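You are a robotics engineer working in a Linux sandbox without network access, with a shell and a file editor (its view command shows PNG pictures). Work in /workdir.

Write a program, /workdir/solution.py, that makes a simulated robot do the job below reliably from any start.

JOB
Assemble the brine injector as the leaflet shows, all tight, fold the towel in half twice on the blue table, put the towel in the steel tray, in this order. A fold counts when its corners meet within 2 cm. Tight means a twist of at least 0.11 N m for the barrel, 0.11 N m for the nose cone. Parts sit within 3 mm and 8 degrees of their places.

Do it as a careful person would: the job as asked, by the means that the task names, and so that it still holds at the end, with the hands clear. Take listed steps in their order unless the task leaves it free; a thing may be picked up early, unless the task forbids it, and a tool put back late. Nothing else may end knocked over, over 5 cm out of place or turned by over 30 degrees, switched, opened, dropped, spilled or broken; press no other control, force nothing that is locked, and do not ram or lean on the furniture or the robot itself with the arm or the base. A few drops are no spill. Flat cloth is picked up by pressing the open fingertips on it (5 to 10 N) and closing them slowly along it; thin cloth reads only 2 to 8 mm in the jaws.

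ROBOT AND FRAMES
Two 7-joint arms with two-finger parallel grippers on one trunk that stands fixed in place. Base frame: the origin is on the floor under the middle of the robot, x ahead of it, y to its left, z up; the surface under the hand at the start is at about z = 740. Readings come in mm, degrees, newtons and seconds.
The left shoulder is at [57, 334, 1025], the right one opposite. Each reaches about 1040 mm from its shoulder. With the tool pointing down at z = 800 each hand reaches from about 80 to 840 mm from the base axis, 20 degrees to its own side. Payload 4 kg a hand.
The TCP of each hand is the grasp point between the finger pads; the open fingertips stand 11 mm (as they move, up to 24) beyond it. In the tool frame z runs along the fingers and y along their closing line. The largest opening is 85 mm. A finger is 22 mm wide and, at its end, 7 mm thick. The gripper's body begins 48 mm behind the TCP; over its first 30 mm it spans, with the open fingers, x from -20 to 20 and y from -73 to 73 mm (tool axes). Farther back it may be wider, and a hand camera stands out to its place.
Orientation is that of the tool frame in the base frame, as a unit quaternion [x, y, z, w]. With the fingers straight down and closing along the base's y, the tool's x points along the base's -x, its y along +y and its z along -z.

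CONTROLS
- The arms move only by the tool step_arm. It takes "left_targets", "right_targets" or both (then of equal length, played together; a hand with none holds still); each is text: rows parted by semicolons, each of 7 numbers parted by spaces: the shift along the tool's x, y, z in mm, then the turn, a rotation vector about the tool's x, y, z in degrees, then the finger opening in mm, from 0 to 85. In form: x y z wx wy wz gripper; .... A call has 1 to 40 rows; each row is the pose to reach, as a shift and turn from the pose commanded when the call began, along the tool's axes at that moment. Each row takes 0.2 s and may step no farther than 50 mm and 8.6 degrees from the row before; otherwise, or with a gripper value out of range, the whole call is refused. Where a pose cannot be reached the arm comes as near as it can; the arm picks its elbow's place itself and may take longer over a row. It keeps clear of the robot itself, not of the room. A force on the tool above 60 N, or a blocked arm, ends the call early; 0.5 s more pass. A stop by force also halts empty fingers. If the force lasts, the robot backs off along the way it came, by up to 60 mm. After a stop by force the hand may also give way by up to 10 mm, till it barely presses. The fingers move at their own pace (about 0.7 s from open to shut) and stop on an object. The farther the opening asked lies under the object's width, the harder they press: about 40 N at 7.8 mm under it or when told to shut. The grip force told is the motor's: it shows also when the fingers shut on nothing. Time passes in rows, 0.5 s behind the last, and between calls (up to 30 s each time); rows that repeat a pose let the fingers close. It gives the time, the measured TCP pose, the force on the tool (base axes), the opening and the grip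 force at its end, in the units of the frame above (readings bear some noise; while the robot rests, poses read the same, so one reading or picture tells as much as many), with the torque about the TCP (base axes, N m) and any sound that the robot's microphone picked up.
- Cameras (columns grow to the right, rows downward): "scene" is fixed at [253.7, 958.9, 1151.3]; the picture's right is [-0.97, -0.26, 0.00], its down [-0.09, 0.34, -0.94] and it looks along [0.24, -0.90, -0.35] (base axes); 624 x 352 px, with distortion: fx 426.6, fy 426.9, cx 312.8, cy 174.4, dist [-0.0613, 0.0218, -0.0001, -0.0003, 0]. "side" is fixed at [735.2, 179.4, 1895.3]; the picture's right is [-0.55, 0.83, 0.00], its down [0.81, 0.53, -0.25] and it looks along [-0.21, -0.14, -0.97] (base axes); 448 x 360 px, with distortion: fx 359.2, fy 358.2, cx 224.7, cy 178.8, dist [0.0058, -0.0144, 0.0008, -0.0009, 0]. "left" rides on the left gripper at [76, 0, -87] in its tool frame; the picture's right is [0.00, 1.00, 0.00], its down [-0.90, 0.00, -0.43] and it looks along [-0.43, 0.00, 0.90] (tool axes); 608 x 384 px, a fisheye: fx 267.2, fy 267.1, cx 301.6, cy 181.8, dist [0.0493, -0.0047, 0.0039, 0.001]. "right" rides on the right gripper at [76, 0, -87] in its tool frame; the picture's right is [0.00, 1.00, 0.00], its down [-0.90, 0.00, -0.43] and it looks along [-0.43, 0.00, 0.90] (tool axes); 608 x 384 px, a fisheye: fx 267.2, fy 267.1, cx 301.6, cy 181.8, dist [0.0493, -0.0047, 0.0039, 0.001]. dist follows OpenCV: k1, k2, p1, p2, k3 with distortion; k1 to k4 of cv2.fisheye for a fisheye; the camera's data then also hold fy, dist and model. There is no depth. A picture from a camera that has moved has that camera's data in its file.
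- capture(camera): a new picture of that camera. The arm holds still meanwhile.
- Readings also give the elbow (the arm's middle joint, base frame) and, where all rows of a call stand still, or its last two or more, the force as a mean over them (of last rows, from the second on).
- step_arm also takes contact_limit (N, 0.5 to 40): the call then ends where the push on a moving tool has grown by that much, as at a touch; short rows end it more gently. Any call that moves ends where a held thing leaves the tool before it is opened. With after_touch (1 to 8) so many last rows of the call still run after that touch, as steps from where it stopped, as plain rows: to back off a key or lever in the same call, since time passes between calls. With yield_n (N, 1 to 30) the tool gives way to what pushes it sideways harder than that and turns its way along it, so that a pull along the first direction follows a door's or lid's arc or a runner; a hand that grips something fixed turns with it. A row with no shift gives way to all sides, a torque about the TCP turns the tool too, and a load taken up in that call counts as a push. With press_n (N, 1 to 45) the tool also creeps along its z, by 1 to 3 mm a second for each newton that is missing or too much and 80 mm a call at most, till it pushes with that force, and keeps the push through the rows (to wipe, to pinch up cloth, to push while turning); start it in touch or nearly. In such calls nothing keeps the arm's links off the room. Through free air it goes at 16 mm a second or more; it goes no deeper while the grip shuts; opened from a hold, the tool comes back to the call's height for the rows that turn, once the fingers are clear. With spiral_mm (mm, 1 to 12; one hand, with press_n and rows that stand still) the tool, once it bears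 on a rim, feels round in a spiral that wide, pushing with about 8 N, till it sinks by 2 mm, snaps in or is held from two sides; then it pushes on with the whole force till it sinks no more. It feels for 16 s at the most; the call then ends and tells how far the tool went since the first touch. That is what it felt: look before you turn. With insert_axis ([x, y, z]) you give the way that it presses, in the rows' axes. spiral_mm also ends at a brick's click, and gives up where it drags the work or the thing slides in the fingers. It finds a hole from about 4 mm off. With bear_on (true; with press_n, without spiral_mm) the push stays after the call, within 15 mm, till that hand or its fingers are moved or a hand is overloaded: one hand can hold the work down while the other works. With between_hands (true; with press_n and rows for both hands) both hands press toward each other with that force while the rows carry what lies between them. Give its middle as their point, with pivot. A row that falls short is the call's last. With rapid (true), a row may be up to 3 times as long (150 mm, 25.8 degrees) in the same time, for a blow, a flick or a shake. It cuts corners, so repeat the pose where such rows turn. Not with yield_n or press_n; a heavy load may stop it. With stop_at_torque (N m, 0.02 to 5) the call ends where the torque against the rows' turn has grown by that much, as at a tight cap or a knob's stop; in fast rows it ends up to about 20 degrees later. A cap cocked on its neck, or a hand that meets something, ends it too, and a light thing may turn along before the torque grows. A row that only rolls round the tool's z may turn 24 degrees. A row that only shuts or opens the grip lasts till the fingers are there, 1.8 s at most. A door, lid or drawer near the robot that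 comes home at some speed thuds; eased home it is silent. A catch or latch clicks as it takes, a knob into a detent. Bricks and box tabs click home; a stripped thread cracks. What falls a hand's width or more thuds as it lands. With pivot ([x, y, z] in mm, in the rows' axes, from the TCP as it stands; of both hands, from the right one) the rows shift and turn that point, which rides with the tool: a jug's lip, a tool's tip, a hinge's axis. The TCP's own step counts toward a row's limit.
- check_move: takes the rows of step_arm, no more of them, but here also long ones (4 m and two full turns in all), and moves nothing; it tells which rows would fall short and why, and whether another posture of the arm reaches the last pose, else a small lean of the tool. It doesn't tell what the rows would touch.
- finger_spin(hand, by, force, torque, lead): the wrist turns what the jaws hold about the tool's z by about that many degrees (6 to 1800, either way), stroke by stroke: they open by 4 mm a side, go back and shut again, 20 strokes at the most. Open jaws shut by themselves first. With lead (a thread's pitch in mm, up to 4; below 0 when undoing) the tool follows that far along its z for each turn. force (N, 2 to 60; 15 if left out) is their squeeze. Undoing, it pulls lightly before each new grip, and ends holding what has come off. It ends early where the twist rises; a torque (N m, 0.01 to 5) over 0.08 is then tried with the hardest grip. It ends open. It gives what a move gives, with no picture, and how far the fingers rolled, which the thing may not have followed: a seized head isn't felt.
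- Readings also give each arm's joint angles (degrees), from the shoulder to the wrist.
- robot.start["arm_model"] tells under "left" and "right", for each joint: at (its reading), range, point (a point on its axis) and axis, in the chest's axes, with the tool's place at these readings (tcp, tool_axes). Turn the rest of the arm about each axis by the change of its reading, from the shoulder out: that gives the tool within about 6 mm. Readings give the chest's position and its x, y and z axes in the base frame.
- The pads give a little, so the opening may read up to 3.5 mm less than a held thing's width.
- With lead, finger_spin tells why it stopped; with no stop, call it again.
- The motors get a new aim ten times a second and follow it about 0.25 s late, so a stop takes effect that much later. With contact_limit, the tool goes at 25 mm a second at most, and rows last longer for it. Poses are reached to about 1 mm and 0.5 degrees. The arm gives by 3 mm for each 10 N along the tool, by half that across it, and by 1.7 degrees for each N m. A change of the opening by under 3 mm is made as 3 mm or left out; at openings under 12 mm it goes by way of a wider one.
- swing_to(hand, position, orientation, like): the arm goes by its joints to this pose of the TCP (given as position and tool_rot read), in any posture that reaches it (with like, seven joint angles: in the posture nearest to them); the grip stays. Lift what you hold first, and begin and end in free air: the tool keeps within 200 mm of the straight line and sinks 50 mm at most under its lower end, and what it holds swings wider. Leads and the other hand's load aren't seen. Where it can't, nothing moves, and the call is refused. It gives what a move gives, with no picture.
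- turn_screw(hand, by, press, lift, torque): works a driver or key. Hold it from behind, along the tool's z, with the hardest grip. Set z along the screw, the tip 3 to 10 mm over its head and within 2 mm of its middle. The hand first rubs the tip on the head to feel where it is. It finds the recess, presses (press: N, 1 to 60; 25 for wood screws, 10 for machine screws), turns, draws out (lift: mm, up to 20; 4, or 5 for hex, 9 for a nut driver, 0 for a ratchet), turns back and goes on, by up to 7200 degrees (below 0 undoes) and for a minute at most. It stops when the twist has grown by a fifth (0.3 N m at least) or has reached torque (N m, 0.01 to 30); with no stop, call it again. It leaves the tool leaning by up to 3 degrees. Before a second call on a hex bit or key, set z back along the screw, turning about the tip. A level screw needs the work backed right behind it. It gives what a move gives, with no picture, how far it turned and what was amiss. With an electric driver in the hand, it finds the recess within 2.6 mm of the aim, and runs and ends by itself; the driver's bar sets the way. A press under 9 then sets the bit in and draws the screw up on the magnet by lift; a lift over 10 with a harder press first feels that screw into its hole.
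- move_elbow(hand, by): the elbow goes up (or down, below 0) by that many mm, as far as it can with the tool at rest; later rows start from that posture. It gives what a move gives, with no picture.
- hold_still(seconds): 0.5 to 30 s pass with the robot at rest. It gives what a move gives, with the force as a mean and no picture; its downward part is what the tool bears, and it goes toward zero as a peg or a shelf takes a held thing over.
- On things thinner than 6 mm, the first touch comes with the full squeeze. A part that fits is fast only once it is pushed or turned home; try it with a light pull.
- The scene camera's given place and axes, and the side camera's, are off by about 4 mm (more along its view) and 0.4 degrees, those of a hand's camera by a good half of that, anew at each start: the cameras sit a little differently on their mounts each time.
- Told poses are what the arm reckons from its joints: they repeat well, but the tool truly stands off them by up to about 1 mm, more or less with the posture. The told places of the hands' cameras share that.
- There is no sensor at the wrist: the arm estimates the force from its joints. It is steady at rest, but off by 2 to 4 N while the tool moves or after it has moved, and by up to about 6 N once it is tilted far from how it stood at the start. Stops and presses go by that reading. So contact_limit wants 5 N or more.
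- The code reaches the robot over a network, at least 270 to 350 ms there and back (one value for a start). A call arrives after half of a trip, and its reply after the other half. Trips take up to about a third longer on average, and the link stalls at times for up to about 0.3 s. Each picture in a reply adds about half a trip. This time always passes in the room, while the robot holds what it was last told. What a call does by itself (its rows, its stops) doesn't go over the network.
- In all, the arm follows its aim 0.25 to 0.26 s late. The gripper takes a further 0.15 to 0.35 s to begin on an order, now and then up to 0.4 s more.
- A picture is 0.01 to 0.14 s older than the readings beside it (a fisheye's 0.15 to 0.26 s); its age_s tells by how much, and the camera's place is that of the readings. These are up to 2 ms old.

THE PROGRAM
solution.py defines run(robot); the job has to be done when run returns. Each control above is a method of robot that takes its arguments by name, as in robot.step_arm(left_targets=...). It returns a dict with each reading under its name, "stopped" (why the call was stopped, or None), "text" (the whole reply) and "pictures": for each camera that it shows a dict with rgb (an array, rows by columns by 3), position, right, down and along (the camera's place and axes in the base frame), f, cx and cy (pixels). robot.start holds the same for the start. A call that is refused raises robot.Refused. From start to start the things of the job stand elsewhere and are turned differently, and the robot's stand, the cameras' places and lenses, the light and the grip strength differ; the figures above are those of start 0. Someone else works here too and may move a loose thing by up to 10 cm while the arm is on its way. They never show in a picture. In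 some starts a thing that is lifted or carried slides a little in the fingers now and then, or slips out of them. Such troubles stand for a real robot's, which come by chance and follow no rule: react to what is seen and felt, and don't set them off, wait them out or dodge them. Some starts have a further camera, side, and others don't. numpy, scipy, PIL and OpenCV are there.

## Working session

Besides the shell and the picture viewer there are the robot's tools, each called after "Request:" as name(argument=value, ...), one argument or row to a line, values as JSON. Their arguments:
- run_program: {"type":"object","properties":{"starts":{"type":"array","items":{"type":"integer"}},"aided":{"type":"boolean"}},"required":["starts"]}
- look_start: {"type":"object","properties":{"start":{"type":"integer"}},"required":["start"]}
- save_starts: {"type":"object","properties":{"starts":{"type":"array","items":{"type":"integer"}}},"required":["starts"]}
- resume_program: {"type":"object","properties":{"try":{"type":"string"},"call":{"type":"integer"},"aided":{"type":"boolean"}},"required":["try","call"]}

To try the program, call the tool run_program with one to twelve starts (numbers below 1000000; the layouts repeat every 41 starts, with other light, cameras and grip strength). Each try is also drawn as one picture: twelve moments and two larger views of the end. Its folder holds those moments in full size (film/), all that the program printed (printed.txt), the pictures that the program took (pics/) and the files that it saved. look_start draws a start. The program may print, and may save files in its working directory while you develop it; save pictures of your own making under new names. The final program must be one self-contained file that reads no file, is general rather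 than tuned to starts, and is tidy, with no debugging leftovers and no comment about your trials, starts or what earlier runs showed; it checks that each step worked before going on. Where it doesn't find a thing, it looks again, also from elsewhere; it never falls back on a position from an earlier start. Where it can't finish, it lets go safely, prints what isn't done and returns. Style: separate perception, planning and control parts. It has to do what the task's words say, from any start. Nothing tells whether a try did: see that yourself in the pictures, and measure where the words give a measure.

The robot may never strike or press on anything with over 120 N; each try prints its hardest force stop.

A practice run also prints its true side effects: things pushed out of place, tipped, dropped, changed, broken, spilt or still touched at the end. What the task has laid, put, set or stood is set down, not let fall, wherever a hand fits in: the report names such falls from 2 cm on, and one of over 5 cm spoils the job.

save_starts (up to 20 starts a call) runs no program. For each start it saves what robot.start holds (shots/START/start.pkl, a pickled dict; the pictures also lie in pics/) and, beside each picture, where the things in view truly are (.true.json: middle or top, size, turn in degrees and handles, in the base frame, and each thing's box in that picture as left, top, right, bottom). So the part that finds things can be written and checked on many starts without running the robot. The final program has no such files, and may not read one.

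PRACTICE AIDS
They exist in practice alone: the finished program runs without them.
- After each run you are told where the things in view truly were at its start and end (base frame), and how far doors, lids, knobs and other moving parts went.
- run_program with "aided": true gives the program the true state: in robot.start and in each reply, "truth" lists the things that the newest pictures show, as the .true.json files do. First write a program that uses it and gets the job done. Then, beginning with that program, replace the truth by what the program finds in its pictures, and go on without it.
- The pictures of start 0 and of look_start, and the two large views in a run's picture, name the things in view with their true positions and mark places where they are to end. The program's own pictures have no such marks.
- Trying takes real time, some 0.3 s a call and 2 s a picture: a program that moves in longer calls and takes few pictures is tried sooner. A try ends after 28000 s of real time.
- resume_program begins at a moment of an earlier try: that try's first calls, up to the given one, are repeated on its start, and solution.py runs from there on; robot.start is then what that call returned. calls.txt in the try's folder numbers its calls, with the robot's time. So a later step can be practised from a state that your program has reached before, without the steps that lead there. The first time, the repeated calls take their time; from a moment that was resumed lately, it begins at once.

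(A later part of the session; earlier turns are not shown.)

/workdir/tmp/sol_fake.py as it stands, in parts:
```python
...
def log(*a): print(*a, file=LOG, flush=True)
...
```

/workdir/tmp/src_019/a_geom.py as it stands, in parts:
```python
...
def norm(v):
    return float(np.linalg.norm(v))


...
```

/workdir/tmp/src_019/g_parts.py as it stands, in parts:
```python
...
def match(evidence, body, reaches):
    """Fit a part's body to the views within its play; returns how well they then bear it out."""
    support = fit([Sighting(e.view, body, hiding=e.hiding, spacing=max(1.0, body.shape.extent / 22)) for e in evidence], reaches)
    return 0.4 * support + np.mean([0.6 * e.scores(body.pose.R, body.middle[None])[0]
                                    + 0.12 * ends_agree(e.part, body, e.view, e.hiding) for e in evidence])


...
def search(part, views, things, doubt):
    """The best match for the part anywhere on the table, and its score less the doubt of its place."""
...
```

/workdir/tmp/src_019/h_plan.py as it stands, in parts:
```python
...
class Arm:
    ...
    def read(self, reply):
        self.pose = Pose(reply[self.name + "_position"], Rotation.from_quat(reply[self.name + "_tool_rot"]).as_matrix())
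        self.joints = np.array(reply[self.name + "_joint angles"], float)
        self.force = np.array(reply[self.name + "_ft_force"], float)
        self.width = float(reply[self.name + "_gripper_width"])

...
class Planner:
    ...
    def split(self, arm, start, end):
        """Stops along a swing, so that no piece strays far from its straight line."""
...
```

View /workdir/tmp/a.png

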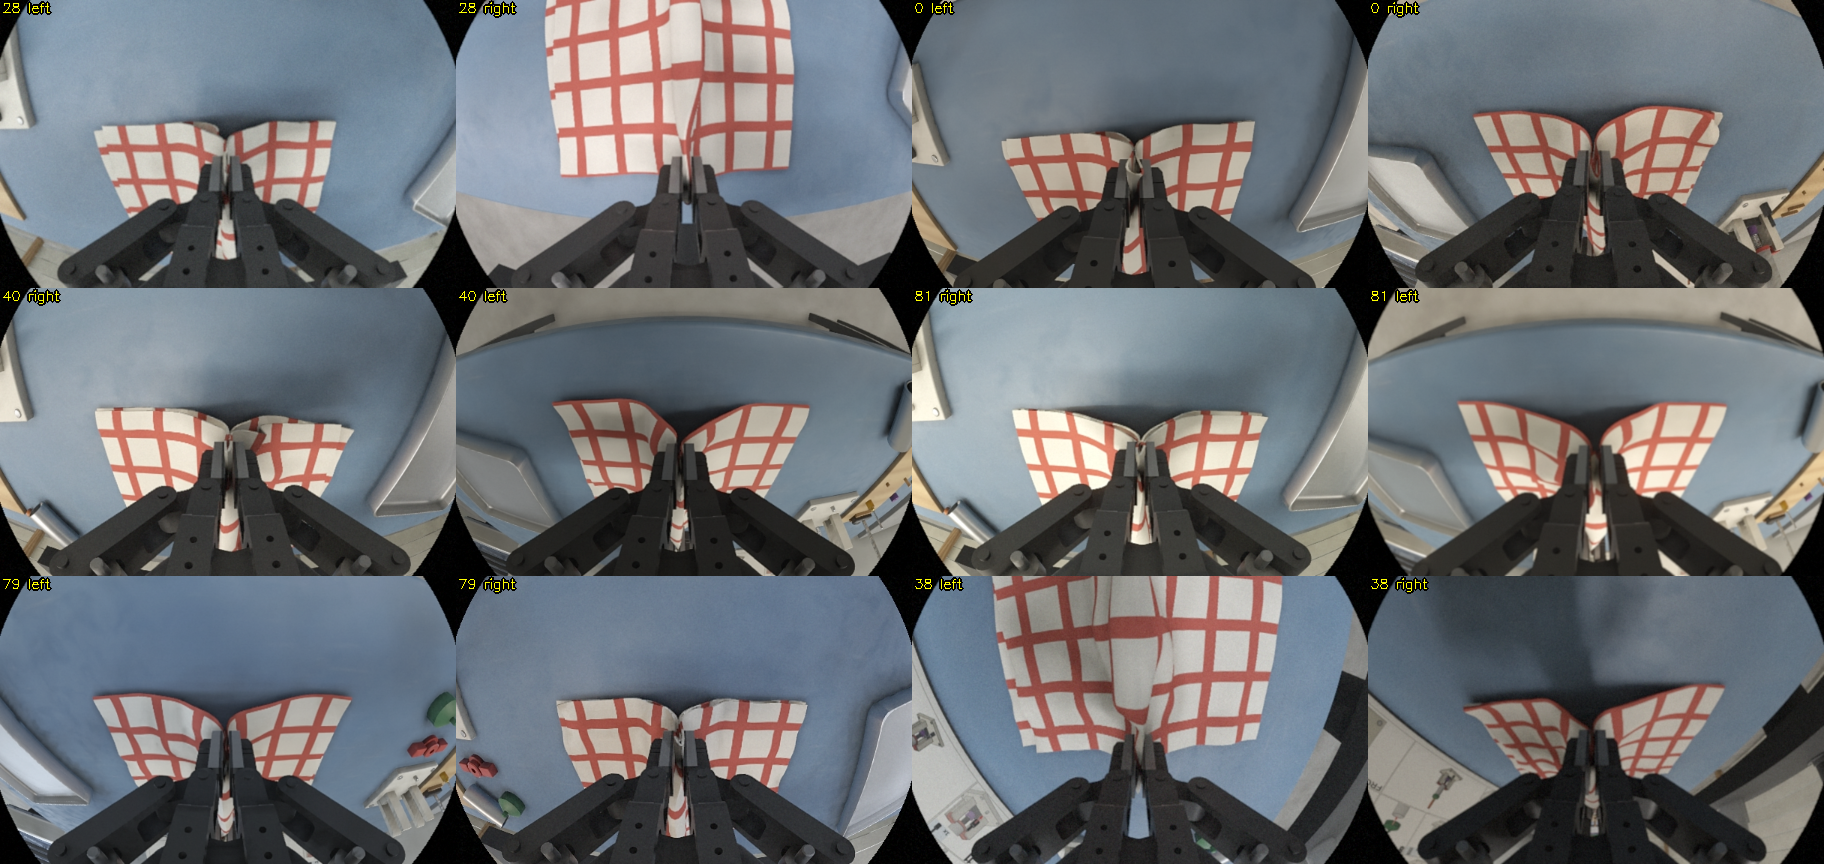

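```bash
cd /workdir; for s in 6 16 0 28 23; do echo "== $s"; grep -E "^(LOOK|PLAN|HANG|TAUT|PRINT fold)" runs/019_start$s/log.txt | sed -E "s/\[\('(l|r)[a-z]+', [0-9.]+, \[[^]]*\], (-?[0-9]+)\), \('(l|r)[a-z]+', [0-9.]+, \[[^]]*\], (-?[0-9]+)\)\]/\1\2 \3\4/; s/ gaps.*//" | cut -c1-250; done
```

```text
== 6
LOOK t=1028 folds 0 area 0.32 rect 212 168 0 weaves [(3, [2, 2], [[0.0, 0.0], [0.3, 0.0]])] own [[650, -66, 3], [722, -138, 12], [662, -161, 40], [516, -32, 7]] open 0.3 top 58.0
PLAN 1.8s optcost 40.7 fold [] span -158 drop 305 lean 0 - front 69 way 0 r0 l14 nips [[684.0, -121.0], [536.0, -64.0]]
TAUT False 288
LOOK t=1091 folds 0 area 0.28 rect 187 162 0 weaves [(2, [1, 2], [[0.0, 0.0], [0.0, 0.0]]), (1, [1, 1], [[0.0, 0.0], [0.0, 0.0]])] own [[540, -205, 20], [659, -108, 42], [596, -69, 1], [562, -244, 5]] open 0.28 top 45.0
PLAN 0.7s optcost 65.3 fold [] span 0 drop 390 lean 30 - front 114 way 90 [('right', 1.0, [589.0, -95.0, 764.0], 0)] nips [[589.0, -95.0]]
LOOK t=1127 folds 0 area 0.54 rect 318 176 0 weaves [(3, [3, 1], [[0.0, 0.0], [0.2, 0.0]]), (2, [1, 2], [[0.0, 0.1], [0.0, 0.1]])] own [[560, -158, 1], [537, 79, 1], [523, 221, 1], [424, -65, 1]] open 0.51 top 41.0
PLAN 1.3s optcost 31.0 fold [] span -135 drop 305 lean 0 - front 57 way 0 r14 l0 nips [[553.0, -116.0], [439.0, -42.0]]
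TAUT True 231
LOOK t=1190 folds 0 area 0.89 rect 310 295 0 weaves [(49, [7, 7], [[1.0, 0.1], [0.8, 0.9]])] own [[707, -161, 5], [422, -159, 1], [423, 134, 1], [697, 110, 3]] open 0.85 top 30.0
PLAN 0.4s optcost -23.3 fold [290. 175.] span 252 drop 159 lean 30 - front 179 way 180 l0 r0 nips [[604.0, 110.0], [599.0, -142.0]]
HANG own [[783, -163, 48], [741, -161, 35], [730, 121, 31], [772, 114, 51]] open 0.13 top 207.0
LOOK t=1222 folds 1 area 0.53 rect 181 301 6 weaves [(21, [3, 7], [[0.0, 1.0], [0.4, 0.4]])] own [[608, -165, 14], [605, -166, 2], [612, 129, 1], [600, 114, 13]] open 0.51 top 15.0
PRINT fold 1  seen True true 19 in 0.00
PLAN 0.5s optcost 0.5 fold [175. 145.] span 139 drop 110 lean 30 - front 91 way 90 l0 r14 nips [[595.0, -22.0], [456.0, -24.0]]
HANG own [[619, -258, 55], [619, -239, 44], [617, -199, 15], [608, -191, 43]] open 0.1 top 173.0
LOOK t=1277 folds 2 area 0.29 rect 161 185 26 weaves [(9, [3, 3], [[0.0, 0.5], [0.0, 0.4]])] own [[621, -84, 16], [620, -88, 8], [619, -111, 6], [610, -78, 1]] open 0.27 top 20.0
PRINT fold 2  seen False true 34 in 0.00
PLAN 0.9s optcost 25.8 fold [] span -122 drop 305 lean 0 - front -2 way 0 r14 l14 nips [[590.0, -90.0], [594.0, 32.0]]
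LOOK t=1342 folds 0 area 0.33 rect 130 302 0 weaves [(8, [3, 5], [[0.2, 0.1], [0.2, 0.0]])] own [[742, -93, 5], [448, -143, 5], [540, -80, 1], [517, -61, 9]] open 0.32 top 40.0
PLAN 3.9s optcost 60.5 fold [] span -241 drop 305 lean 30 - front 93 way 0 r14 l0 nips [[693.0, -104.0], [453.0, -115.0]]
TAUT True 249
LOOK t=1407 folds 0 area 0.36 rect 162 253 0 weaves [(6, [3, 3], [[0.0, 0.0], [0.4, 0.0]]), (1, [1, 1], [[0.0, 0.0], [0.2, 0.0]])] own [[733, -130, 1], [578, 110, 2], [692, 37, 1], [663, 33, 2]] open 0.34 top 44.0
PLAN 1.1s optcost 40.1 fold [] span -135 drop 305 lean 0 - front -35 way 0 r14 l14 nips [[626.0, -5.0], [702.0, 107.0]]
TAUT True 137
== 16
LOOK t=994 folds 0 area 0.36 rect 227 184 0 weaves [(1, [1, 1], [[0.0, 0.0], [0.2, 0.0]]), (1, [1, 1], [[0.0, 0.2], [0.2, 0.0]])] own [[483, 4, 1], [581, -114, 1], [476, -88, 54], [389, 56, 3]] open 0.34 top 59.0
PLAN 2.4s optcost 26.0 fold [] span -198 drop 305 lean 30 - front 60 way 0 r14 l14 nips [[574.0, -77.0], [403.0, 22.0]]
TAUT True 309
LOOK t=1045 folds 0 area 0.43 rect 86 93 0 weaves [(12, [4, 5], [[0.6, 0.0], [0.3, 0.1]]), (2, [1, 2], [[0.0, 0.1], [0.1, 0.1]])] own [[389, 9, 1], [576, -199, 1], [375, -44, 1], [611, 150, 1]] open 0.41 top 40.0
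PLAN 2.8s optcost 20.0 fold [] span 178 drop 321 lean 30 - front 51 way 0 r0 l0 nips [[553.0, -145.0], [415.0, -34.0]]
LOOK t=1101 folds 0 area 0.93 rect 327 294 0 weaves [(48, [7, 7], [[0.2, 0.3], [0.9, 0.9]])] own [[299, -147, 1], [595, -127, 18], [585, 158, 3], [288, 149, 1]] open 0.91 top 18.0
PLAN 0.2s optcost -22.8 fold [290. 175.] span 252 drop 159 lean 0 - front -178 way 180 l0 r0 nips [[472.0, 136.0], [480.0, -115.0]]
HANG own [[643, -169, 30], [645, -167, 30], [653, 126, 30], [643, 123, 30]] open 0.08 top 207.0
LOOK t=1145 folds 1 area 0.53 rect 183 300 8 weaves [(21, [3, 7], [[0.0, 1.0], [0.4, 0.4]])] own [[511, -170, 3], [513, -166, 3], [511, 130, 2], [506, 128, 1]] open 0.51 top 14.0
PRINT fold 1  seen True true 5 in 0.00
PLAN 1.0s optcost 0.6 fold [175. 145.] span 139 drop 110 lean 30 - front -90 way -90 l14 r0 nips [[356.0, -14.0], [495.0, -14.0]]
HANG own [[452, 130, 5], [532, 162, 23], [535, 206, 42], [436, 148, 1]] open 0.11 top 174.0
LOOK t=1196 folds 2 area 0.33 rect 178 196 77 weaves [(11, [4, 3], [[0.1, 0.5], [0.0, 0.4]])] own [[470, 65, 2], [538, 57, 1], [535, 52, 3], [434, 116, 1]] open 0.31 top 34.0
PRINT fold 2  seen False true 120 in 0.00
PLAN 2.8s optcost 31.9 fold [] span -113 drop 305 lean 30 - front 59 way 0 r14 l0 nips [[519.0, 26.0], [423.0, 84.0]]
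TAUT True 287
LOOK t=1265 folds 0 area 0.44 rect 137 288 0 weaves [(8, [4, 3], [[0.0, 0.2], [0.3, 0.3]]), (4, [3, 2], [[0.2, 0.0], [0.4, 0.0]])] own [[438, 93, 5], [588, -190, 1], [625, -178, 1], [574, 109, 4]] open 0.44 top 35.0
PLAN 0.5s optcost 29.5 fold [] span -252 drop 305 lean 30 - front 17 way 0 r0 l0 nips [[525.0, -165.0], [449.0, 75.0]]
TAUT True 309
LOOK t=1314 folds 0 area 0.55 rect 151 335 0 weaves [(9, [5, 2], [[0.2, 0.0], [0.1, 0.1]]), (7, [3, 4], [[0.6, 0.0], [0.4, 0.0]])] own [[595, 151, 3], [436, -144, 4], [496, -208, 7], [412, 83, 1]] open 0.54 top 38.0
PLAN 4.3s optcost 34.5 fold [] span -130 drop 305 lean 30 - front 3 way 0 r26 l0 nips [[476.0, -137.0], [469.0, -6.0]]
TAUT True 305
LOOK t=1371 folds 0 area 0.49 rect 241 256 0 weaves [(9, [3, 4], [[0.5, 0.1], [0.0, 0.1]]), (6, [2, 5], [[0.8, 0.0], [0.2, 0.0]])] own [[381, 31, 1], [569, -126, 25], [432, -29, 1], [531, 183, 13]] open 0.47 top 29.0
PLAN 2.9s optcost 20.6 fold [] span 176 drop 321 lean 30 - front -40 way 0 r14 l0 nips [[420.0, 31.0], [532.0, 164.0]]
LOOK t=1415 folds 0 area 0.92 rect 326 295 0 weaves [(47, [8, 7], [[0.3, 0.3], [0.8, 0.8]])] own [[587, -48, 37], [299, -86, 6], [289, 205, 1], [604, 161, 3]] open 0.88 top 37.0
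PLAN 0.3s optcost -12.8 fold [290. 175.] span 252 drop 159 lean 0 - front -179 way 180 l0 r0 nips [[472.0, 195.0], [477.0, -57.0]]
HANG own [[646, -170, 35], [616, -167, 33], [625, 122, 31], [631, 102, 41]] open 0.09 top 209.0
LOOK t=1455 folds 1 area 0.53 rect 182 299 6 weaves [(21, [3, 7], [[0.0, 1.0], [0.4, 0.4]])] own [[510, -171, 8], [494, -155, 1], [506, 126, 3], [509, 109, 1]] open 0.5 top 15.0
PRINT fold 1  seen True true 23 in 0.00
PLAN 1.3s optcost 1.5 fold [175. 145.] span 139 drop 110 lean 0 - front -91 way -60 r14 l0 nips [[356.0, -19.0], [495.0, -20.0]]
HANG own [[437, 179, 33], [408, 188, 40], [425, 203, 41], [416, 197, 55]] open 0.07 top 176.0
== 0
LOOK t=866 folds 0 area 0.32 rect 197 187 0 weaves [(1, [1, 1], [[0.0, 0.1], [0.2, 0.0]]), (1, [1, 1], [[0.0, 0.0], [0.2, 0.0]])] own [[557, -99, 5], [647, -180, 10], [607, -212, 22], [453, -79, 3]] open 0.3 top 70.0
PLAN 1.1s optcost 32.9 fold [] span -148 drop 305 lean 30 - front 69 way 0 r14 l14 nips [[610.0, -165.0], [473.0, -112.0]]
TAUT True 307
LOOK t=927 folds 0 area 0.38 rect 214 140 0 weaves [(13, [5, 4], [[0.0, 0.1], [0.7, 0.0]])] own [[548, -131, 1], [679, -250, 28], [488, -187, 1], [705, 32, 1]] open 0.42 top 40.0
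PLAN 1.1s optcost 24.2 fold [] span 182 drop 334 lean 0 - front -47 way 0 r0 l0 nips [[541.0, -146.0], [674.0, -23.0]]
LOOK t=987 folds 0 area 0.45 rect 138 262 0 weaves [(6, [3, 3], [[0.1, 0.0], [0.0, 0.0]]), (2, [2, 1], [[0.2, 0.0], [0.0, 0.1]])] own [[664, -158, 5], [470, -172, 1], [633, -233, 3], [655, 12, 55]] open 0.43 top 55.0
PLAN 2.1s optcost 37.9 fold [] span -193 drop 305 lean 30 - front 87 way 0 r14 l0 nips [[668.0, -180.0], [474.0, -171.0]]
TAUT True 201
LOOK t=1043 folds 0 area 0.61 rect 260 237 0 weaves [(20, [4, 5], [[0.8, 0.0], [0.6, 0.1]]), (4, [4, 1], [[0.0, 0.0], [0.0, 0.1]])] own [[418, 6, 14], [623, 1, 3], [615, -228, 18], [486, -144, 3]] open 0.58 top 30.0
PLAN 0.5s optcost 8.7 fold [] span 177 drop 321 lean 0 - front 12 way 0 r0 l0 nips [[484.0, -181.0], [449.0, -9.0]]
LOOK t=1088 folds 0 area 0.86 rect 315 288 0 weaves [(40, [7, 7], [[0.8, 0.6], [0.8, 0.0]])] own [[651, 19, 9], [367, -6, 4], [387, -283, 1], [617, -204, 10]] open 0.82 top 28.0
PLAN 0.3s optcost 8.3 fold [] span 177 drop 321 lean 0 - front 4 way 0 r0 l0 nips [[411.0, -200.0], [399.0, -24.0]]
LOOK t=1127 folds 0 area 0.94 rect 329 297 0 weaves [(46, [8, 7], [[1.0, 0.2], [0.3, 0.9]])] own [[363, 21, 6], [657, 18, 7], [629, -263, 3], [363, -271, 5]] open 0.89 top 17.0
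PLAN 0.3s optcost -15.2 fold [290. 175.] span 255 drop 159 lean 30 - front 180 way 180 l0 r0 nips [[546.0, 3.0], [545.0, -252.0]]
HANG own [[717, 57, 31], [725, 54, 35], [736, -242, 37], [733, -234, 32]] open 0.1 top 207.0
LOOK t=1162 folds 1 area 0.54 rect 183 302 12 weaves [(21, [3, 7], [[0.0, 1.0], [0.4, 0.4]])] own [[596, 59, 1], [598, 56, 1], [597, -242, 2], [598, -236, 1]] open 0.5 top 16.0
PRINT fold 1  seen True true 6 in 0.00
PLAN 0.5s optcost 0.5 fold [175. 145.] span 139 drop 110 lean 30 - front 90 way 90 l0 r14 nips [[582.0, -96.0], [443.0, -95.0]]
HANG own [[601, -281, 10], [607, -261, 30], [626, -324, 49], [619, -322, 45]] open 0.09 top 172.0
LOOK t=1212 folds 2 area 0.29 rect 162 185 31 weaves [(9, [3, 3], [[0.0, 0.5], [0.4, 0.0]])] own [[606, -180, 6], [615, -164, 2], [624, -159, 5], [622, -160, 1]] open 0.27 top 33.0
PRINT fold 2  seen False true 28 in 0.00
PLAN 2.2s optcost 34.3 fold [] span -109 drop 305 lean 0 - front -31 way 0 r14 l14 nips [[533.0, -131.0], [590.0, -37.0]]
LOOK t=1281 folds 0 area 0.28 rect 160 183 0 weaves [(7, [3, 3], [[0.0, 0.2], [0.3, 0.0]])] own [[601, -196, 6], [613, -172, 1], [605, -172, 6], [612, -172, 3]] open 0.26 top 29.0
PLAN 1.0s optcost 24.9 fold [] span -122 drop 305 lean 55 - front -1 way 0 r26 l14 nips [[574.0, -175.0], [576.0, -54.0]]
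TAUT True 128
LOOK t=1344 folds 0 area 0.28 rect 162 201 0 weaves [(6, [3, 3], [[0.1, 0.0], [0.0, 0.2]])] own [[683, -172, 6], [549, 30, 1], [694, -144, 3], [710, -149, 1]] open 0.27 top 43.0
PLAN 1.0s optcost 29.8 fold [] span -178 drop 305 lean 0 - front 26 way 0 r14 l0 nips [[659.0, -154.0], [580.0, 6.0]]
TAUT True 301
== 28
LOOK t=979 folds 0 area 0.33 rect 208 184 0 weaves [(1, [1, 1], [[0.2, 0.0], [0.0, 0.0]]), (1, [1, 1], [[0.0, 0.1], [0.0, 0.0]])] own [[610, 25, 4], [701, -47, 9], [596, -97, 48], [494, 43, 2]] open 0.31 top 61.0
PLAN 6.5s optcost 33.3 fold [] span -170 drop 305 lean 0 - front 77 way 0 r0 l14 nips [[669.0, -31.0], [503.0, 7.0]]
TAUT True 308
LOOK t=1039 folds 0 area 0.44 rect 89 140 0 weaves [(14, [5, 4], [[0.4, 0.1], [0.3, 0.0]])] own [[528, 26, 1], [692, -137, 26], [506, 8, 1], [753, 213, 2]] open 0.42 top 37.0
PLAN 2.2s optcost 28.5 fold [] span -194 drop 305 lean 0 - front 56 way 0 r0 l0 nips [[703.0, -91.0], [541.0, 16.0]]
TAUT True 228
LOOK t=1103 folds 0 area 0.80 rect 278 293 0 weaves [(34, [6, 7], [[1.0, 0.0], [0.8, 0.4]])] own [[505, -169, 1], [672, -82, 34], [696, 190, 2], [419, 104, 3]] open 0.76 top 41.0
PLAN 1.3s optcost 1.4 fold [] span 248 drop 308 lean 0 - front 18 way 0 r0 l0 nips [[529.0, -145.0], [453.0, 89.0]]
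LOOK t=1145 folds 0 area 0.93 rect 320 296 0 weaves [(42, [6, 7], [[1.0, 0.0], [0.8, 0.8]])] own [[702, -82, 3], [406, -86, 1], [401, 208, 1], [688, 211, 3]] open 0.88 top 18.0
PLAN 0.4s optcost -16.3 fold [290. 175.] span 253 drop 159 lean 30 - front -179 way 180 l0 r0 nips [[582.0, 189.0], [587.0, -64.0]]
HANG own [[770, -85, 42], [749, -84, 32], [750, 209, 31], [776, 206, 38]] open 0.12 top 207.0
LOOK t=1178 folds 1 area 0.53 rect 181 300 6 weaves [(21, [3, 7], [[0.0, 1.0], [0.4, 0.4]])] own [[612, -85, 4], [613, -83, 1], [612, 211, 1], [611, 210, 3]] open 0.51 top 11.0
PRINT fold 1  seen True true 2 in 0.00
PLAN 1.0s optcost 0.5 fold [175. 145.] span 139 drop 110 lean 30 - front 91 way 90 l0 r14 nips [[593.0, 58.0], [454.0, 57.0]]
HANG own [[635, -170, 50], [632, -150, 43], [616, -126, 1], [638, -123, 26]] open 0.08 top 176.0
LOOK t=1230 folds 2 area 0.30 rect 170 185 51 weaves [(9, [3, 3], [[0.0, 0.4], [0.4, 0.0]])] own [[649, 13, 8], [647, 15, 5], [642, -27, 1], [658, 9, 1]] open 0.29 top 21.0
PRINT fold 2  seen False true 42 in 0.00
PLAN 2.2s optcost 19.4 fold [] span -137 drop 305 lean 0 - front 2 way 0 r14 l0 nips [[611.0, -9.0], [606.0, 128.0]]
TAUT True 308
LOOK t=1294 folds 0 area 0.26 rect 73 224 0 weaves [(1, [1, 1], [[0.0, 0.1], [0.0, 0.0]]), (1, [1, 1], [[0.1, 0.0], [0.0, 0.1]])] own [[699, 128, 1], [739, -46, 6], [739, -100, 1], [600, 190, 3]] open 0.26 top 40.0
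PLAN 3.1s optcost 30.6 fold [] span -133 drop 305 lean 0 - front -13 way 0 r14 l0 nips [[607.0, 52.0], [637.0, 181.0]]
LOOK t=1327 folds 0 area 0.28 rect 70 225 0 weaves [(3, [2, 2], [[0.1, 0.1], [0.1, 0.1]])] own [[700, 128, 1], [739, -43, 6], [735, -97, 1], [599, 195, 2]] open 0.27 top 39.0
PLAN 0.9s optcost 26.6 fold [] span -180 drop 305 lean 0 - front 18 way 0 r0 l0 nips [[690.0, 17.0], [635.0, 188.0]]
TAUT True 241
LOOK t=1384 folds 0 area 0.40 rect 209 141 0 weaves [(4, [4, 1], [[0.0, 0.0], [0.0, 0.0]]), (1, [1, 1], [[0.2, 0.0], [0.2, 0.0]])] own [[588, 30, 1], [708, -141, 1], [640, -147, 1], [679, 191, 1]] open 0.39 top 30.0
PLAN 3.9s optcost 21.3 fold [] span -167 drop 305 lean 0 - front 17 way 0 r14 l0 nips [[673.0, -128.0], [625.0, 31.0]]
TAUT True 310
== 23
LOOK t=1032 folds 0 area 0.31 rect 189 170 0 weaves [(1, [1, 1], [[0.2, 0.0], [0.0, 0.0]]), (1, [1, 1], [[0.0, 0.2], [0.2, 0.0]])] own [[594, 27, 3], [676, -39, 10], [625, -64, 40], [483, 60, 3]] open 0.29 top 63.0
PLAN 2.5s optcost 34.3 fold [] span -146 drop 305 lean 0 - front -111 way 0 r14 l14 nips [[496.0, 25.0], [632.0, -28.0]]
TAUT True 287
LOOK t=1123 folds 0 area 0.32 rect 170 130 0 weaves [(7, [3, 4], [[0.6, 0.1], [0.0, 0.2]])] own [[567, 71, 8], [704, 163, 15], [598, -27, 1], [676, -153, 1]] open 0.34 top 56.0
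PLAN 1.7s optcost 27.5 fold [] span 139 drop 333 lean 0 - front 34 way 0 r0 l14 nips [[679.0, -116.0], [606.0, -9.0]]
LOOK t=1201 folds 0 area 0.38 rect 123 97 0 weaves [(2, [2, 1], [[0.1, 0.0], [0.1, 0.0]]), (1, [1, 1], [[0.0, 0.0], [0.0, 0.0]])] own [[644, 104, 30], [490, 85, 1], [665, 44, 16], [635, -91, 22]] open 0.36 top 37.0
PLAN 0.5s optcost 28.6 fold [] span -231 drop 305 lean 0 - front 48 way 0 r0 l14 nips [[659.0, -72.0], [487.0, 83.0]]
TAUT True 302
LOOK t=1252 folds 0 area 0.26 rect 178 219 0 weaves [(1, [1, 1], [[0.2, 0.0], [0.1, 0.0]])] own [[624, -6, 1], [633, 147, 3], [636, -25, 1], [655, -146, 12]] open 0.27 top 32.0
PLAN 0.5s optcost 37.0 fold [] span -170 drop 305 lean 30 - front 9 way 0 r14 l0 nips [[665.0, -168.0], [638.0, -1.0]]
TAUT True 213
LOOK t=1308 folds 0 area 0.29 rect 110 154 0 weaves [(2, [1, 2], [[0.0, 0.0], [0.0, 0.0]]), (1, [1, 1], [[0.0, 0.0], [0.2, 0.0]])] own [[589, 91, 38], [564, 141, 1], [511, -8, 4], [716, -127, 18]] open 0.29 top 47.0
PLAN 2.1s optcost 42.1 fold [] span -138 drop 305 lean 30 - front -53 way 0 r14 l14 nips [[555.0, 6.0], [665.0, 89.0]]
TAUT True 307
LOOK t=1365 folds 0 area 0.38 rect 126 255 0 weaves [(10, [2, 7], [[1.0, 0.0], [0.3, 0.1]])] own [[603, 122, 14], [520, 37, 6], [659, -202, 8], [575, -17, 10]] open 0.38 top 35.0
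PLAN 0.3s optcost 7.5 fold [] span 248 drop 308 lean 0 - front 29 way 0 r0 l0 nips [[664.0, -168.0], [548.0, 41.0]]
LOOK t=1414 folds 0 area 0.90 rect 313 291 0 weaves [(45, [7, 7], [[1.0, 0.5], [0.8, 0.8]])] own [[378, 136, 17], [657, 118, 8], [662, -168, 4], [373, -151, 1]] open 0.86 top 21.0
PLAN 0.4s optcost -15.3 fold [290. 175.] span 250 drop 159 lean 30 - front 179 way 180 l0 r0 nips [[554.0, 111.0], [549.0, -138.0]]
```

```bash
cd /workdir; cat tmp/tv5.py; cat exp/e8.py
```

```text
import sys; sys.path.insert(0,'tools')
from common import *
import re,ast
ims=[]; size=int(os.environ.get('S',390)); cols=int(os.environ.get('C',4)); half=int(os.environ.get('H',215))
for a in sys.argv[1:]:
    run,s,n=a.split(':'); looks=[]; last=None
    for l in open('/workdir/runs/%03d_start%s/log.txt'%(int(run),s)):
        m=re.search(r'(v\d+_\w+_inspect\d.pkl)',l)
        if m: last=m[1]
        if l.startswith('LOOK'): looks.append([last,[],'',re.search(r't=\d+',l)[0]])
        if l.startswith('PLAN'): looks[-1][1]=ast.literal_eval(l.split('nips ')[1].strip()); looks[-1][2]=re.search(r'way \S+',l)[0]
        if l.startswith('DRAW 2'): looks[-1][2]+=l.strip()[6:]
    for f,nips,txt,tt in (looks if n=='*' else [looks[int(i)] for i in n.split(',')]):
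        v=loadv('/workdir/runs/%03d_start%s/'%(int(run),s)+f); t=v.truth['towel']; c=np.array(t['centre']); k=size/(2*half)
        im=np.ascontiguousarray(gam(rectify(v,vec(c[0]+half,c[1]+half,742),-Y,-X,2*half,2*half,k),0.9)[:size,:size,::-1])
        q=lambda p:(int((c[1]+half-p[1])*k),int((c[0]+half-p[0])*k))
        for i,p in enumerate(t['own_corners']):
            pp=v.on_level(v.project(np.array(p,float)),742); cv2.circle(im,q(pp),4,(0,0,0),1); cv2.putText(im,'%s%d'%('ABCD'[i],p[2]-740),(q(pp)[0]+5,q(pp)[1]-4),0,0.45,(0,0,0))
        for p,col in zip(nips,((0,160,0),(255,0,0))): cv2.circle(im,q(p),int(21*k),col,2); cv2.circle(im,q(p),2,col,-1)
        ims.append(label(label(im,'%s:%s %s'%(run,s,tt)),txt,size-5))
sheet(ims,cols)
def tb(n):
    t = TRUTH[n]; return 'truth %s t%d y%d z%s' % (t['centre'], t['tilt'], t['yaw'], t['foot_top_z'])
def tw():
    t = TRUTH['towel']; c = np.array(t['own_corners'])
    return 'own %s open %s top %s' % ((c - [0, 0, 740]).astype(int).tolist(), t['lies_open'], t['top_z'] - 740), 'gaps', sorted(int(norm(a - b)) for a, b in itertools.combinations(c, 2)), {k: v for k, v in t.items() if k not in ('name', 'centre', 'corners', 'own_corners', 'lies_open', 'top_z', 'box')} or ''
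def safe(f, *a):
    try: return f(*a)
    except Exception as e: return '-'
def wrap_method(owner, name, before=None, after=None):
    old = owner[name] if isinstance(owner, dict) else getattr(owner, name)
    def new(*a, **k):
        try: before and before(*a, **k)
        except Exception: log('SPYERR', traceback.format_exc())
        t0 = time.process_time()
        r = old(*a, **k); CPU[0] = time.process_time() - t0
        try: after and after(r, *a, **k)
        except Exception: log('SPYERR', traceback.format_exc())
        return r
    if isinstance(owner, dict): owner[name] = new
    else: setattr(owner, name, new)
CPU = [0]
def tag(t): TAG[0] = t
def spy_all(rig):
    G = globals(); now = lambda: 't=%.0f' % rig.reply['t']
    real_print = print
    G['print'] = lambda *a, **k: real_print(*a, **k) if k else (real_print(*a), log('PRINT', *a))
    wrap_method(Scout, 'survey', lambda s: tag('survey'), lambda r, s: [log('SURVEY', now(), n, b.middle, b.axis, safe(tb, n)) for n, b in s.things.items() if n in PART or n == 'stand'])
    wrap_method(G, 'search', None, lambda r, p, *a: log('SEARCH', p.name, r[0] and r[0].middle, '%.2f' % r[1], 'cpu %.1f' % CPU[0], safe(tb, p.name)))
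    wrap_method(G, 'find_furniture', None, lambda r, v: log('FURN', [(n, b.pose.p[:2].round().tolist(), round(float(s), 2)) for n, (b, s) in r.items()]))
    wrap_method(G, 'find_tray', None, lambda r, v: log('TRAY', r[0].pose.p, '%.0f %.2f' % (bearing(r[0].pose.R[:, 0]), r[1]), TRUTH.get('tray', {}).get('top')))
    wrap_method(Scout, 'hunt', lambda s, p, spot: (tag(p.name + ' hunt'), log('HUNT', p.name, spot, safe(tb, p.name))))
    wrap_method(Assembly, 'persist', lambda s, p, aim: (tag(p.name + ' look'), log('=====', p.name, aim, now())))
    wrap_method(G, 'plan_step', None, lambda r, *a: log('STEP', 'cpu %.1f' % CPU[0], r and ' '.join(map(str, (r.arm.name, r.part.name, r.kind, r.pick.hold.slant, 'hold', r.pick.hold.tool.p, 'costs', np.array([r.pick.hold.cost, r.pick.cost, r.place.cost]), 'open', r.pick.opening, r.place.opening, 'pick z', r.pick.tool.R[:, 2], 'place z', r.place.tool.R[:, 2])))))
    scores = []
    wrap_method(G, 'recognise', None, lambda r, *a: scores.append(r[1]))
    wrap_method(G, 'match', None, lambda r, e, b, reaches: len(reaches) == 1 and log('SEEN', e[0].part.name, b.middle, b.axis, 'scores %.2f %.2f' % (scores[-1], r), safe(tb, e[0].part.name)))
    wrap_method(Assembly, 'take', lambda s, step: tag(step.part.name + ' take'), lambda r, s, step: log('TAKEN', 'width %.1f' % step.arm.width))
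    wrap_method(Assembly, 'line_up', lambda s, p, place: tag(p.name + ' align'), lambda r, s, p, place: log('MOUTH', r and r.p))
    wrap_method(StandViews, 'held', None, lambda r, s, pose, tool: log('HELD', s.part.name, r.middle, r.axis, 'change', (tool.inverse() @ r.middle) - (tool.inverse() @ (pose @ s.part.shape.middle)), rotvec(tool.R.T @ r.pose.R @ pose.R.T @ tool.R), 'off', s.mouth() - r.pose.p, 'known', [round(getattr(k, 'support', -1), 2) for k in s.known], 'cpu %.1f' % CPU[0], safe(tb, s.part.name)))
    wrap_method(Assembly, 'bring', None, lambda r, s, *a: log('   bottom', (s.hand.pose @ s.hand.load.pose).p - TABLE_Z * Z, 'TOUCH' * bool(r)))
    wrap_method(Assembly, 'insert', lambda s, p, m: tag(p.name + ' insert'), lambda r, s, p, m: log('INSERT', r, (s.hand.pose @ s.hand.load.pose).p - TABLE_Z * Z))
    wrap_method(Assembly, 'press', None, lambda r, s, c: log('PRESSED', 'clicks', rig.clicks - c, s.hand.load and s.held_pose().p - TABLE_Z * Z))
    wrap_method(Assembly, 'press_down', lambda s, p, *a: (tag(p.name + ' pressdown'), log('PRESS DOWN')))
    wrap_method(Assembly, 'feel_for_way', lambda s, p, m: log('CAUGHT'), lambda r, s, p, m: log('FELT', r and r.p - m.p))
    wrap_method(Scout, 'mind_board', None, lambda r, *a: r or log('BOARD MOVED'))
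    wrap_method(Assembly, 'spin', None, lambda r, s, *a: log('SPIN', r, {k: v for k, v in rig.reply.items() if not k.startswith(('left', 'right', 'chest', 'truth', 'text', 'pic'))}))
    wrap_method(Assembly, 'check', lambda s, p, seat: tag(p.name + ' done'))
    wrap_method(StandViews, 'seated', None, lambda r, s, pose: log('SEATED', s.part.name, r[0].pose.p - TABLE_Z * Z, 'rise %.1f' % (r[0].pose.p[2] - pose.p[2]), 'sup %.2f' % r[1], safe(tb, s.part.name)))
    def looked(o, s):
        log('LOOK', now(), 'folds', len(s.folds), 'area %.2f' % (o.area / 101500), 'rect %.0f %.0f %.0f' % (*o.rectangle(s.spine)[1:], o.fold_gap(s.spine, *s.folds[-1]) if s.folds else 0), 'weaves', [(len(w.cells), w.last.astype(int).tolist(), w.hems.round(1).tolist()) for w in o.weaves[:2]], *safe(tw))
    wrap_method(TowelWork, 'inspect', lambda s: tag('inspect%d' % len(s.folds)), looked)
    def planned(r, *a):
        option, courses = r; tag('pre')
        if courses: log('PLAN', '%.1fs' % CPU[0], 'optcost %.1f' % option.cost, 'fold', np.array(option.folded), 'span %.0f' % (-norm(option.nips[0].point - option.nips[1].point) if option.hang.slack else option.hang.span), 'drop %.0f' % option.hang.drop, 'lean %.0f' % option.lean, {id(SPREAD): 'SPREAD', id(CARRY): 'CARRY'}.get(id(option.pinch), '-'), 'front %.0f way %.0f' % (bearing(front_of(option.nips)), bearing(option.way)), [(c.arm.name, round(float(c.cost), 1), c.poses[1].p.round().tolist(), round(angle_between(c.poses[1].R[:, 2], -Z))) for c in courses], 'nips', [n.point[:2].round().tolist() for n in option.nips])
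    wrap_method(G, 'plan_handling', None, planned)
    def drawn(r, s, courses, stages, step):
        log('DRAW', stages.start, r, [c.arm.width for c in courses])
        if HANG and stages.start == 3 and stages.stop == 5 and courses[0].poses[5].p[2] < 950:
            tag('hang%d' % len(s.folds)); rig.robot.capture(camera='scene'); log('HANG', *safe(tw))
    wrap_method(TowelWork, 'tauten', None, lambda r, s, o, c: log('TAUT', r, '%.0f' % o.hang.span))
    wrap_method(Outline, 'corners', None, lambda r, s: log('CORNERS', [(round(float(t), 2), p[:2].round().tolist()) for t, p, _ in r[:4]]))
    wrap_method(TowelWork, 'draw', None, drawn)
    wrap_method(Outline, 'likeness_near', None, lambda r, *a: log('LIKE', r))
HANG = False
def begin(robot):
    robot = Spy(robot); rig = robot.rig = Rig(robot); spy_all(rig)
    return rig, Scout(rig)
def guarded(rig, *jobs):
    for job in jobs:
        try: job()
        except Exception: log('FAIL', traceback.format_exc()); print('FAIL', traceback.format_exc().splitlines()[-1]); rig.let_go()
    log('END t=%.0f cpu %.0f' % (rig.reply['t'], time.process_time()))
def towel_only(rig, scout):
    far = scout.overview()
    rig.things['injector'] = Body(Shape(Lathe((22, 70), (22, 240)), Box((-8, -40, 70), (8, 40, 85)), Lathe((8, 12), (8, 52), at=(-52, 0))), rig.things['stand'].pose)
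    rig.things.update({n: true_body(n) for n in PART if n in TRUTH})
    rig.things['towel'] = find_towel(far[2:], rig.things) or scout.hunt_towel()
    obstacles = Planner.obstacles; Planner.obstacles = lambda self, *a: obstacles(self, *a, *(n for n in PART if n != 'plunger'))
    TowelWork(rig, scout).run()
def assembly_only(rig, scout):
    scout.survey(); Assembly(rig, scout).run()
def run(robot):
    rig, scout = begin(robot)
    guarded(rig, lambda: assembly_only(rig, scout), lambda: TowelWork(rig, scout).run())
```

```bash
cd /workdir; cat > tmp/f1.py <<'E'
import sys,re,ast,glob,numpy as np
for d in sorted(glob.glob('runs/01[6789]_start*')):
    L=open(d+'/log.txt').read().split('\n'); plan=None; prev=None; pplan=None; n=-1
    for l in L:
        if l.startswith('PLAN'): pplan=plan or pplan; plan=l; before=prev
        if l.startswith('LOOK'):
            n+=1
            m=re.match(r'LOOK t=(\d+) folds (\d) area (\S+) rect (.*?) weaves (.*) own (\[\[.*?\]\]) open \S+ top (\S+)',l); c=np.array(ast.literal_eval(m[6]),float); prev=(m,c)
            if m[2]!='1' or plan is None or 'fold [290' not in plan: continue
            g=sorted(np.linalg.norm((a-b)[:2]) for i,a in enumerate(c) for b in c[:i])
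            bm,b=before; w=ast.literal_eval(bm[5])[0]
            e=sorted(np.linalg.norm((b-np.roll(b,1,0))[:,:2],axis=1))
            print(d[5:].replace('_start',':'),n,'prev',(re.search(r'lean \S+ (\S+)',pplan) or [0,0])[1],'cost',re.search(r'optcost (\S+)',plan)[1],'area',bm[3],'weave',w[0],w[1],'sides',np.int32(e),'z',np.int32(b[:,2]),'| true %.0f %.0f seen %s top %s'%(g[0],g[1],m[4].split()[-1],m[7]))
            pplan=plan; plan=None
E
python tmp/f1.py | sort -k6,6n
```

```text
017:18 4 prev - cost -25.0 area 0.96 weave 49 [7, 7] sides [289 290 293 296] z [5 1 1 3] | true 3 10 seen 12 top 14.0
017:48 5 prev - cost -24.4 area 0.96 weave 49 [7, 7] sides [286 295 298 298] z [14  1  3 19] | true 3 3 seen 10 top 9.0
017:7 4 prev - cost -24.4 area 0.96 weave 49 [7, 7] sides [289 295 296 297] z [5 4 1 3] | true 4 5 seen 12 top 10.0
018:48 5 prev - cost -24.4 area 0.95 weave 49 [7, 7] sides [290 291 293 298] z [11  1  1  6] | true 1 6 seen 8 top 10.0
018:79 3 prev - cost -24.4 area 0.95 weave 49 [7, 7] sides [291 292 296 297] z [1 7 3 1] | true 2 8 seen 9 top 13.0
017:63 4 prev - cost -24.3 area 0.95 weave 49 [7, 7] sides [293 297 297 298] z [8 1 1 8] | true 25 38 seen 32 top 15.0
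019:40 3 prev - cost -24.3 area 0.96 weave 49 [7, 7] sides [293 294 296 299] z [1 9 3 1] | true 1 3 seen 9 top 7.0
019:81 4 prev - cost -24.3 area 0.96 weave 49 [7, 7] sides [291 296 297 298] z [11  2  1  5] | true 1 6 seen 7 top 9.0
019:38 7 prev SPREAD cost -24.1 area 1.01 weave 54 [8, 7] sides [275 292 350 352] z [1 6 1 1] | true 2 7 seen 8 top 15.0
018:22 4 prev - cost -23.9 area 0.94 weave 53 [8, 7] sides [285 296 296 298] z [ 6  1  1 16] | true 3 3 seen 7 top 13.0
018:12 9 prev - cost -23.7 area 0.95 weave 49 [7, 7] sides [288 289 292 293] z [10  5  1  3] | true 7 16 seen 18 top 16.0
019:6 4 prev - cost -23.3 area 0.89 weave 49 [7, 7] sides [271 275 285 293] z [5 1 1 3] | true 3 19 seen 6 top 15.0
018:53 5 prev - cost -23.0 area 0.95 weave 48 [7, 7] sides [284 288 292 297] z [16  9  6 10] | true 4 5 seen 9 top 18.0
019:16 3 prev - cost -22.8 area 0.93 weave 48 [7, 7] sides [285 296 296 297] z [ 1 18  3  1] | true 4 5 seen 8 top 14.0
017:2 3 prev - cost -22.6 area 0.89 weave 50 [8, 7] sides [285 292 316 351] z [  1  -1 -56   1] | true 8 10 seen 10 top 17.0
018:63 3 prev - cost -22.3 area 0.92 weave 50 [8, 7] sides [288 293 296 297] z [ 1 12  3  1] | true 4 13 seen 15 top 18.0
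018:38 4 prev - cost -22.0 area 0.94 weave 51 [8, 7] sides [288 289 292 301] z [3 1 1 4] | true 1 1 seen 7 top 21.0
017:32 7 prev - cost -21.5 area 0.98 weave 50 [8, 7] sides [292 293 296 297] z [4 1 1 8] | true 2 2 seen 11 top 7.0
017:38 6 prev - cost -21.1 area 0.97 weave 50 [8, 7] sides [283 295 296 308] z [ 6 16 11  4] | true 2 6 seen 10 top 11.0
019:38 12 prev - cost -21.1 area 0.94 weave 49 [7, 7] sides [288 289 292 293] z [11 18  9 10] | true 7 9 seen 14 top 17.0
016:22 6 prev FLIP cost -20.0 area 0.88 weave 40 [6, 7] sides [229 284 292 296] z [1 2 3 1] | true 5 17 seen 7 top 27.0
018:12 4 prev - cost -18.6 area 0.93 weave 46 [7, 7] sides [263 294 295 295] z [ 1 10  2  1] | true 28 44 seen 40 top 33.0
017:63 10 prev - cost -18.5 area 0.92 weave 50 [8, 7] sides [275 285 294 294] z [1 9 4 1] | true 5 6 seen 10 top 16.0
019:81 10 prev - cost -18.4 area 0.95 weave 47 [7, 7] sides [274 276 290 295] z [ 1 11  3  4] | true 14 21 seen 14 top 22.0
019:29 4 prev - cost -16.8 area 0.99 weave 55 [8, 7] sides [287 288 321 329] z [-2  1  3 17] | true 31 37 seen 128 top 23.0
019:79 6 prev - cost -16.4 area 0.91 weave 45 [7, 7] sides [257 285 289 294] z [ 1  5 18  1] | true 4 5 seen 5 top 13.0
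019:28 4 prev - cost -16.3 area 0.93 weave 42 [6, 7] sides [287 293 294 296] z [3 1 1 3] | true 1 2 seen 6 top 11.0
019:0 6 prev - cost -15.2 area 0.94 weave 46 [8, 7] sides [266 282 292 294] z [6 7 3 5] | true 4 6 seen 12 top 16.0
017:12 4 prev - cost -14.9 area 0.89 weave 44 [7, 7] sides [221 286 289 291] z [1 1 3 1] | true 9 14 seen 11 top 22.0
018:59 10 prev - cost -14.1 area 0.95 weave 42 [6, 7] sides [289 291 294 295] z [1 6 5 1] | true 16 34 seen 30 top 17.0
018:59 4 prev - cost -12.9 area 0.94 weave 43 [7, 7] sides [265 286 289 295] z [4 2 1 3] | true 30 53 seen 33 top 22.0
019:16 9 prev - cost -12.8 area 0.92 weave 47 [8, 7] sides [209 290 291 318] z [37  6  1  3] | true 17 23 seen 6 top 15.0
018:40 3 prev - cost -12.7 area 0.92 weave 45 [7, 7] sides [245 246 288 296] z [1 2 6 1] | true 2 3 seen 7 top 9.0
017:79 5 prev - cost -8.3 area 0.93 weave 45 [7, 7] sides [279 287 296 305] z [ 2  1  1 13] | true 3 11 seen 6 top 21.0
018:7 5 prev - cost -8.1 area 0.93 weave 49 [8, 7] sides [208 289 290 307] z [ 1  1 13  1] | true 5 10 seen 16 top 18.0
017:40 5 prev SPREAD cost 16.6 area 0.95 weave 48 [8, 7] sides [259 277 343 351] z [18  1  1  5] | true 11 21 seen 17 top 15.0
017:22 8 prev - cost 17.4 area 0.90 weave 47 [8, 7] sides [214 298 298 343] z [1 3 3 1] | true 7 23 seen 12 top 19.0
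```

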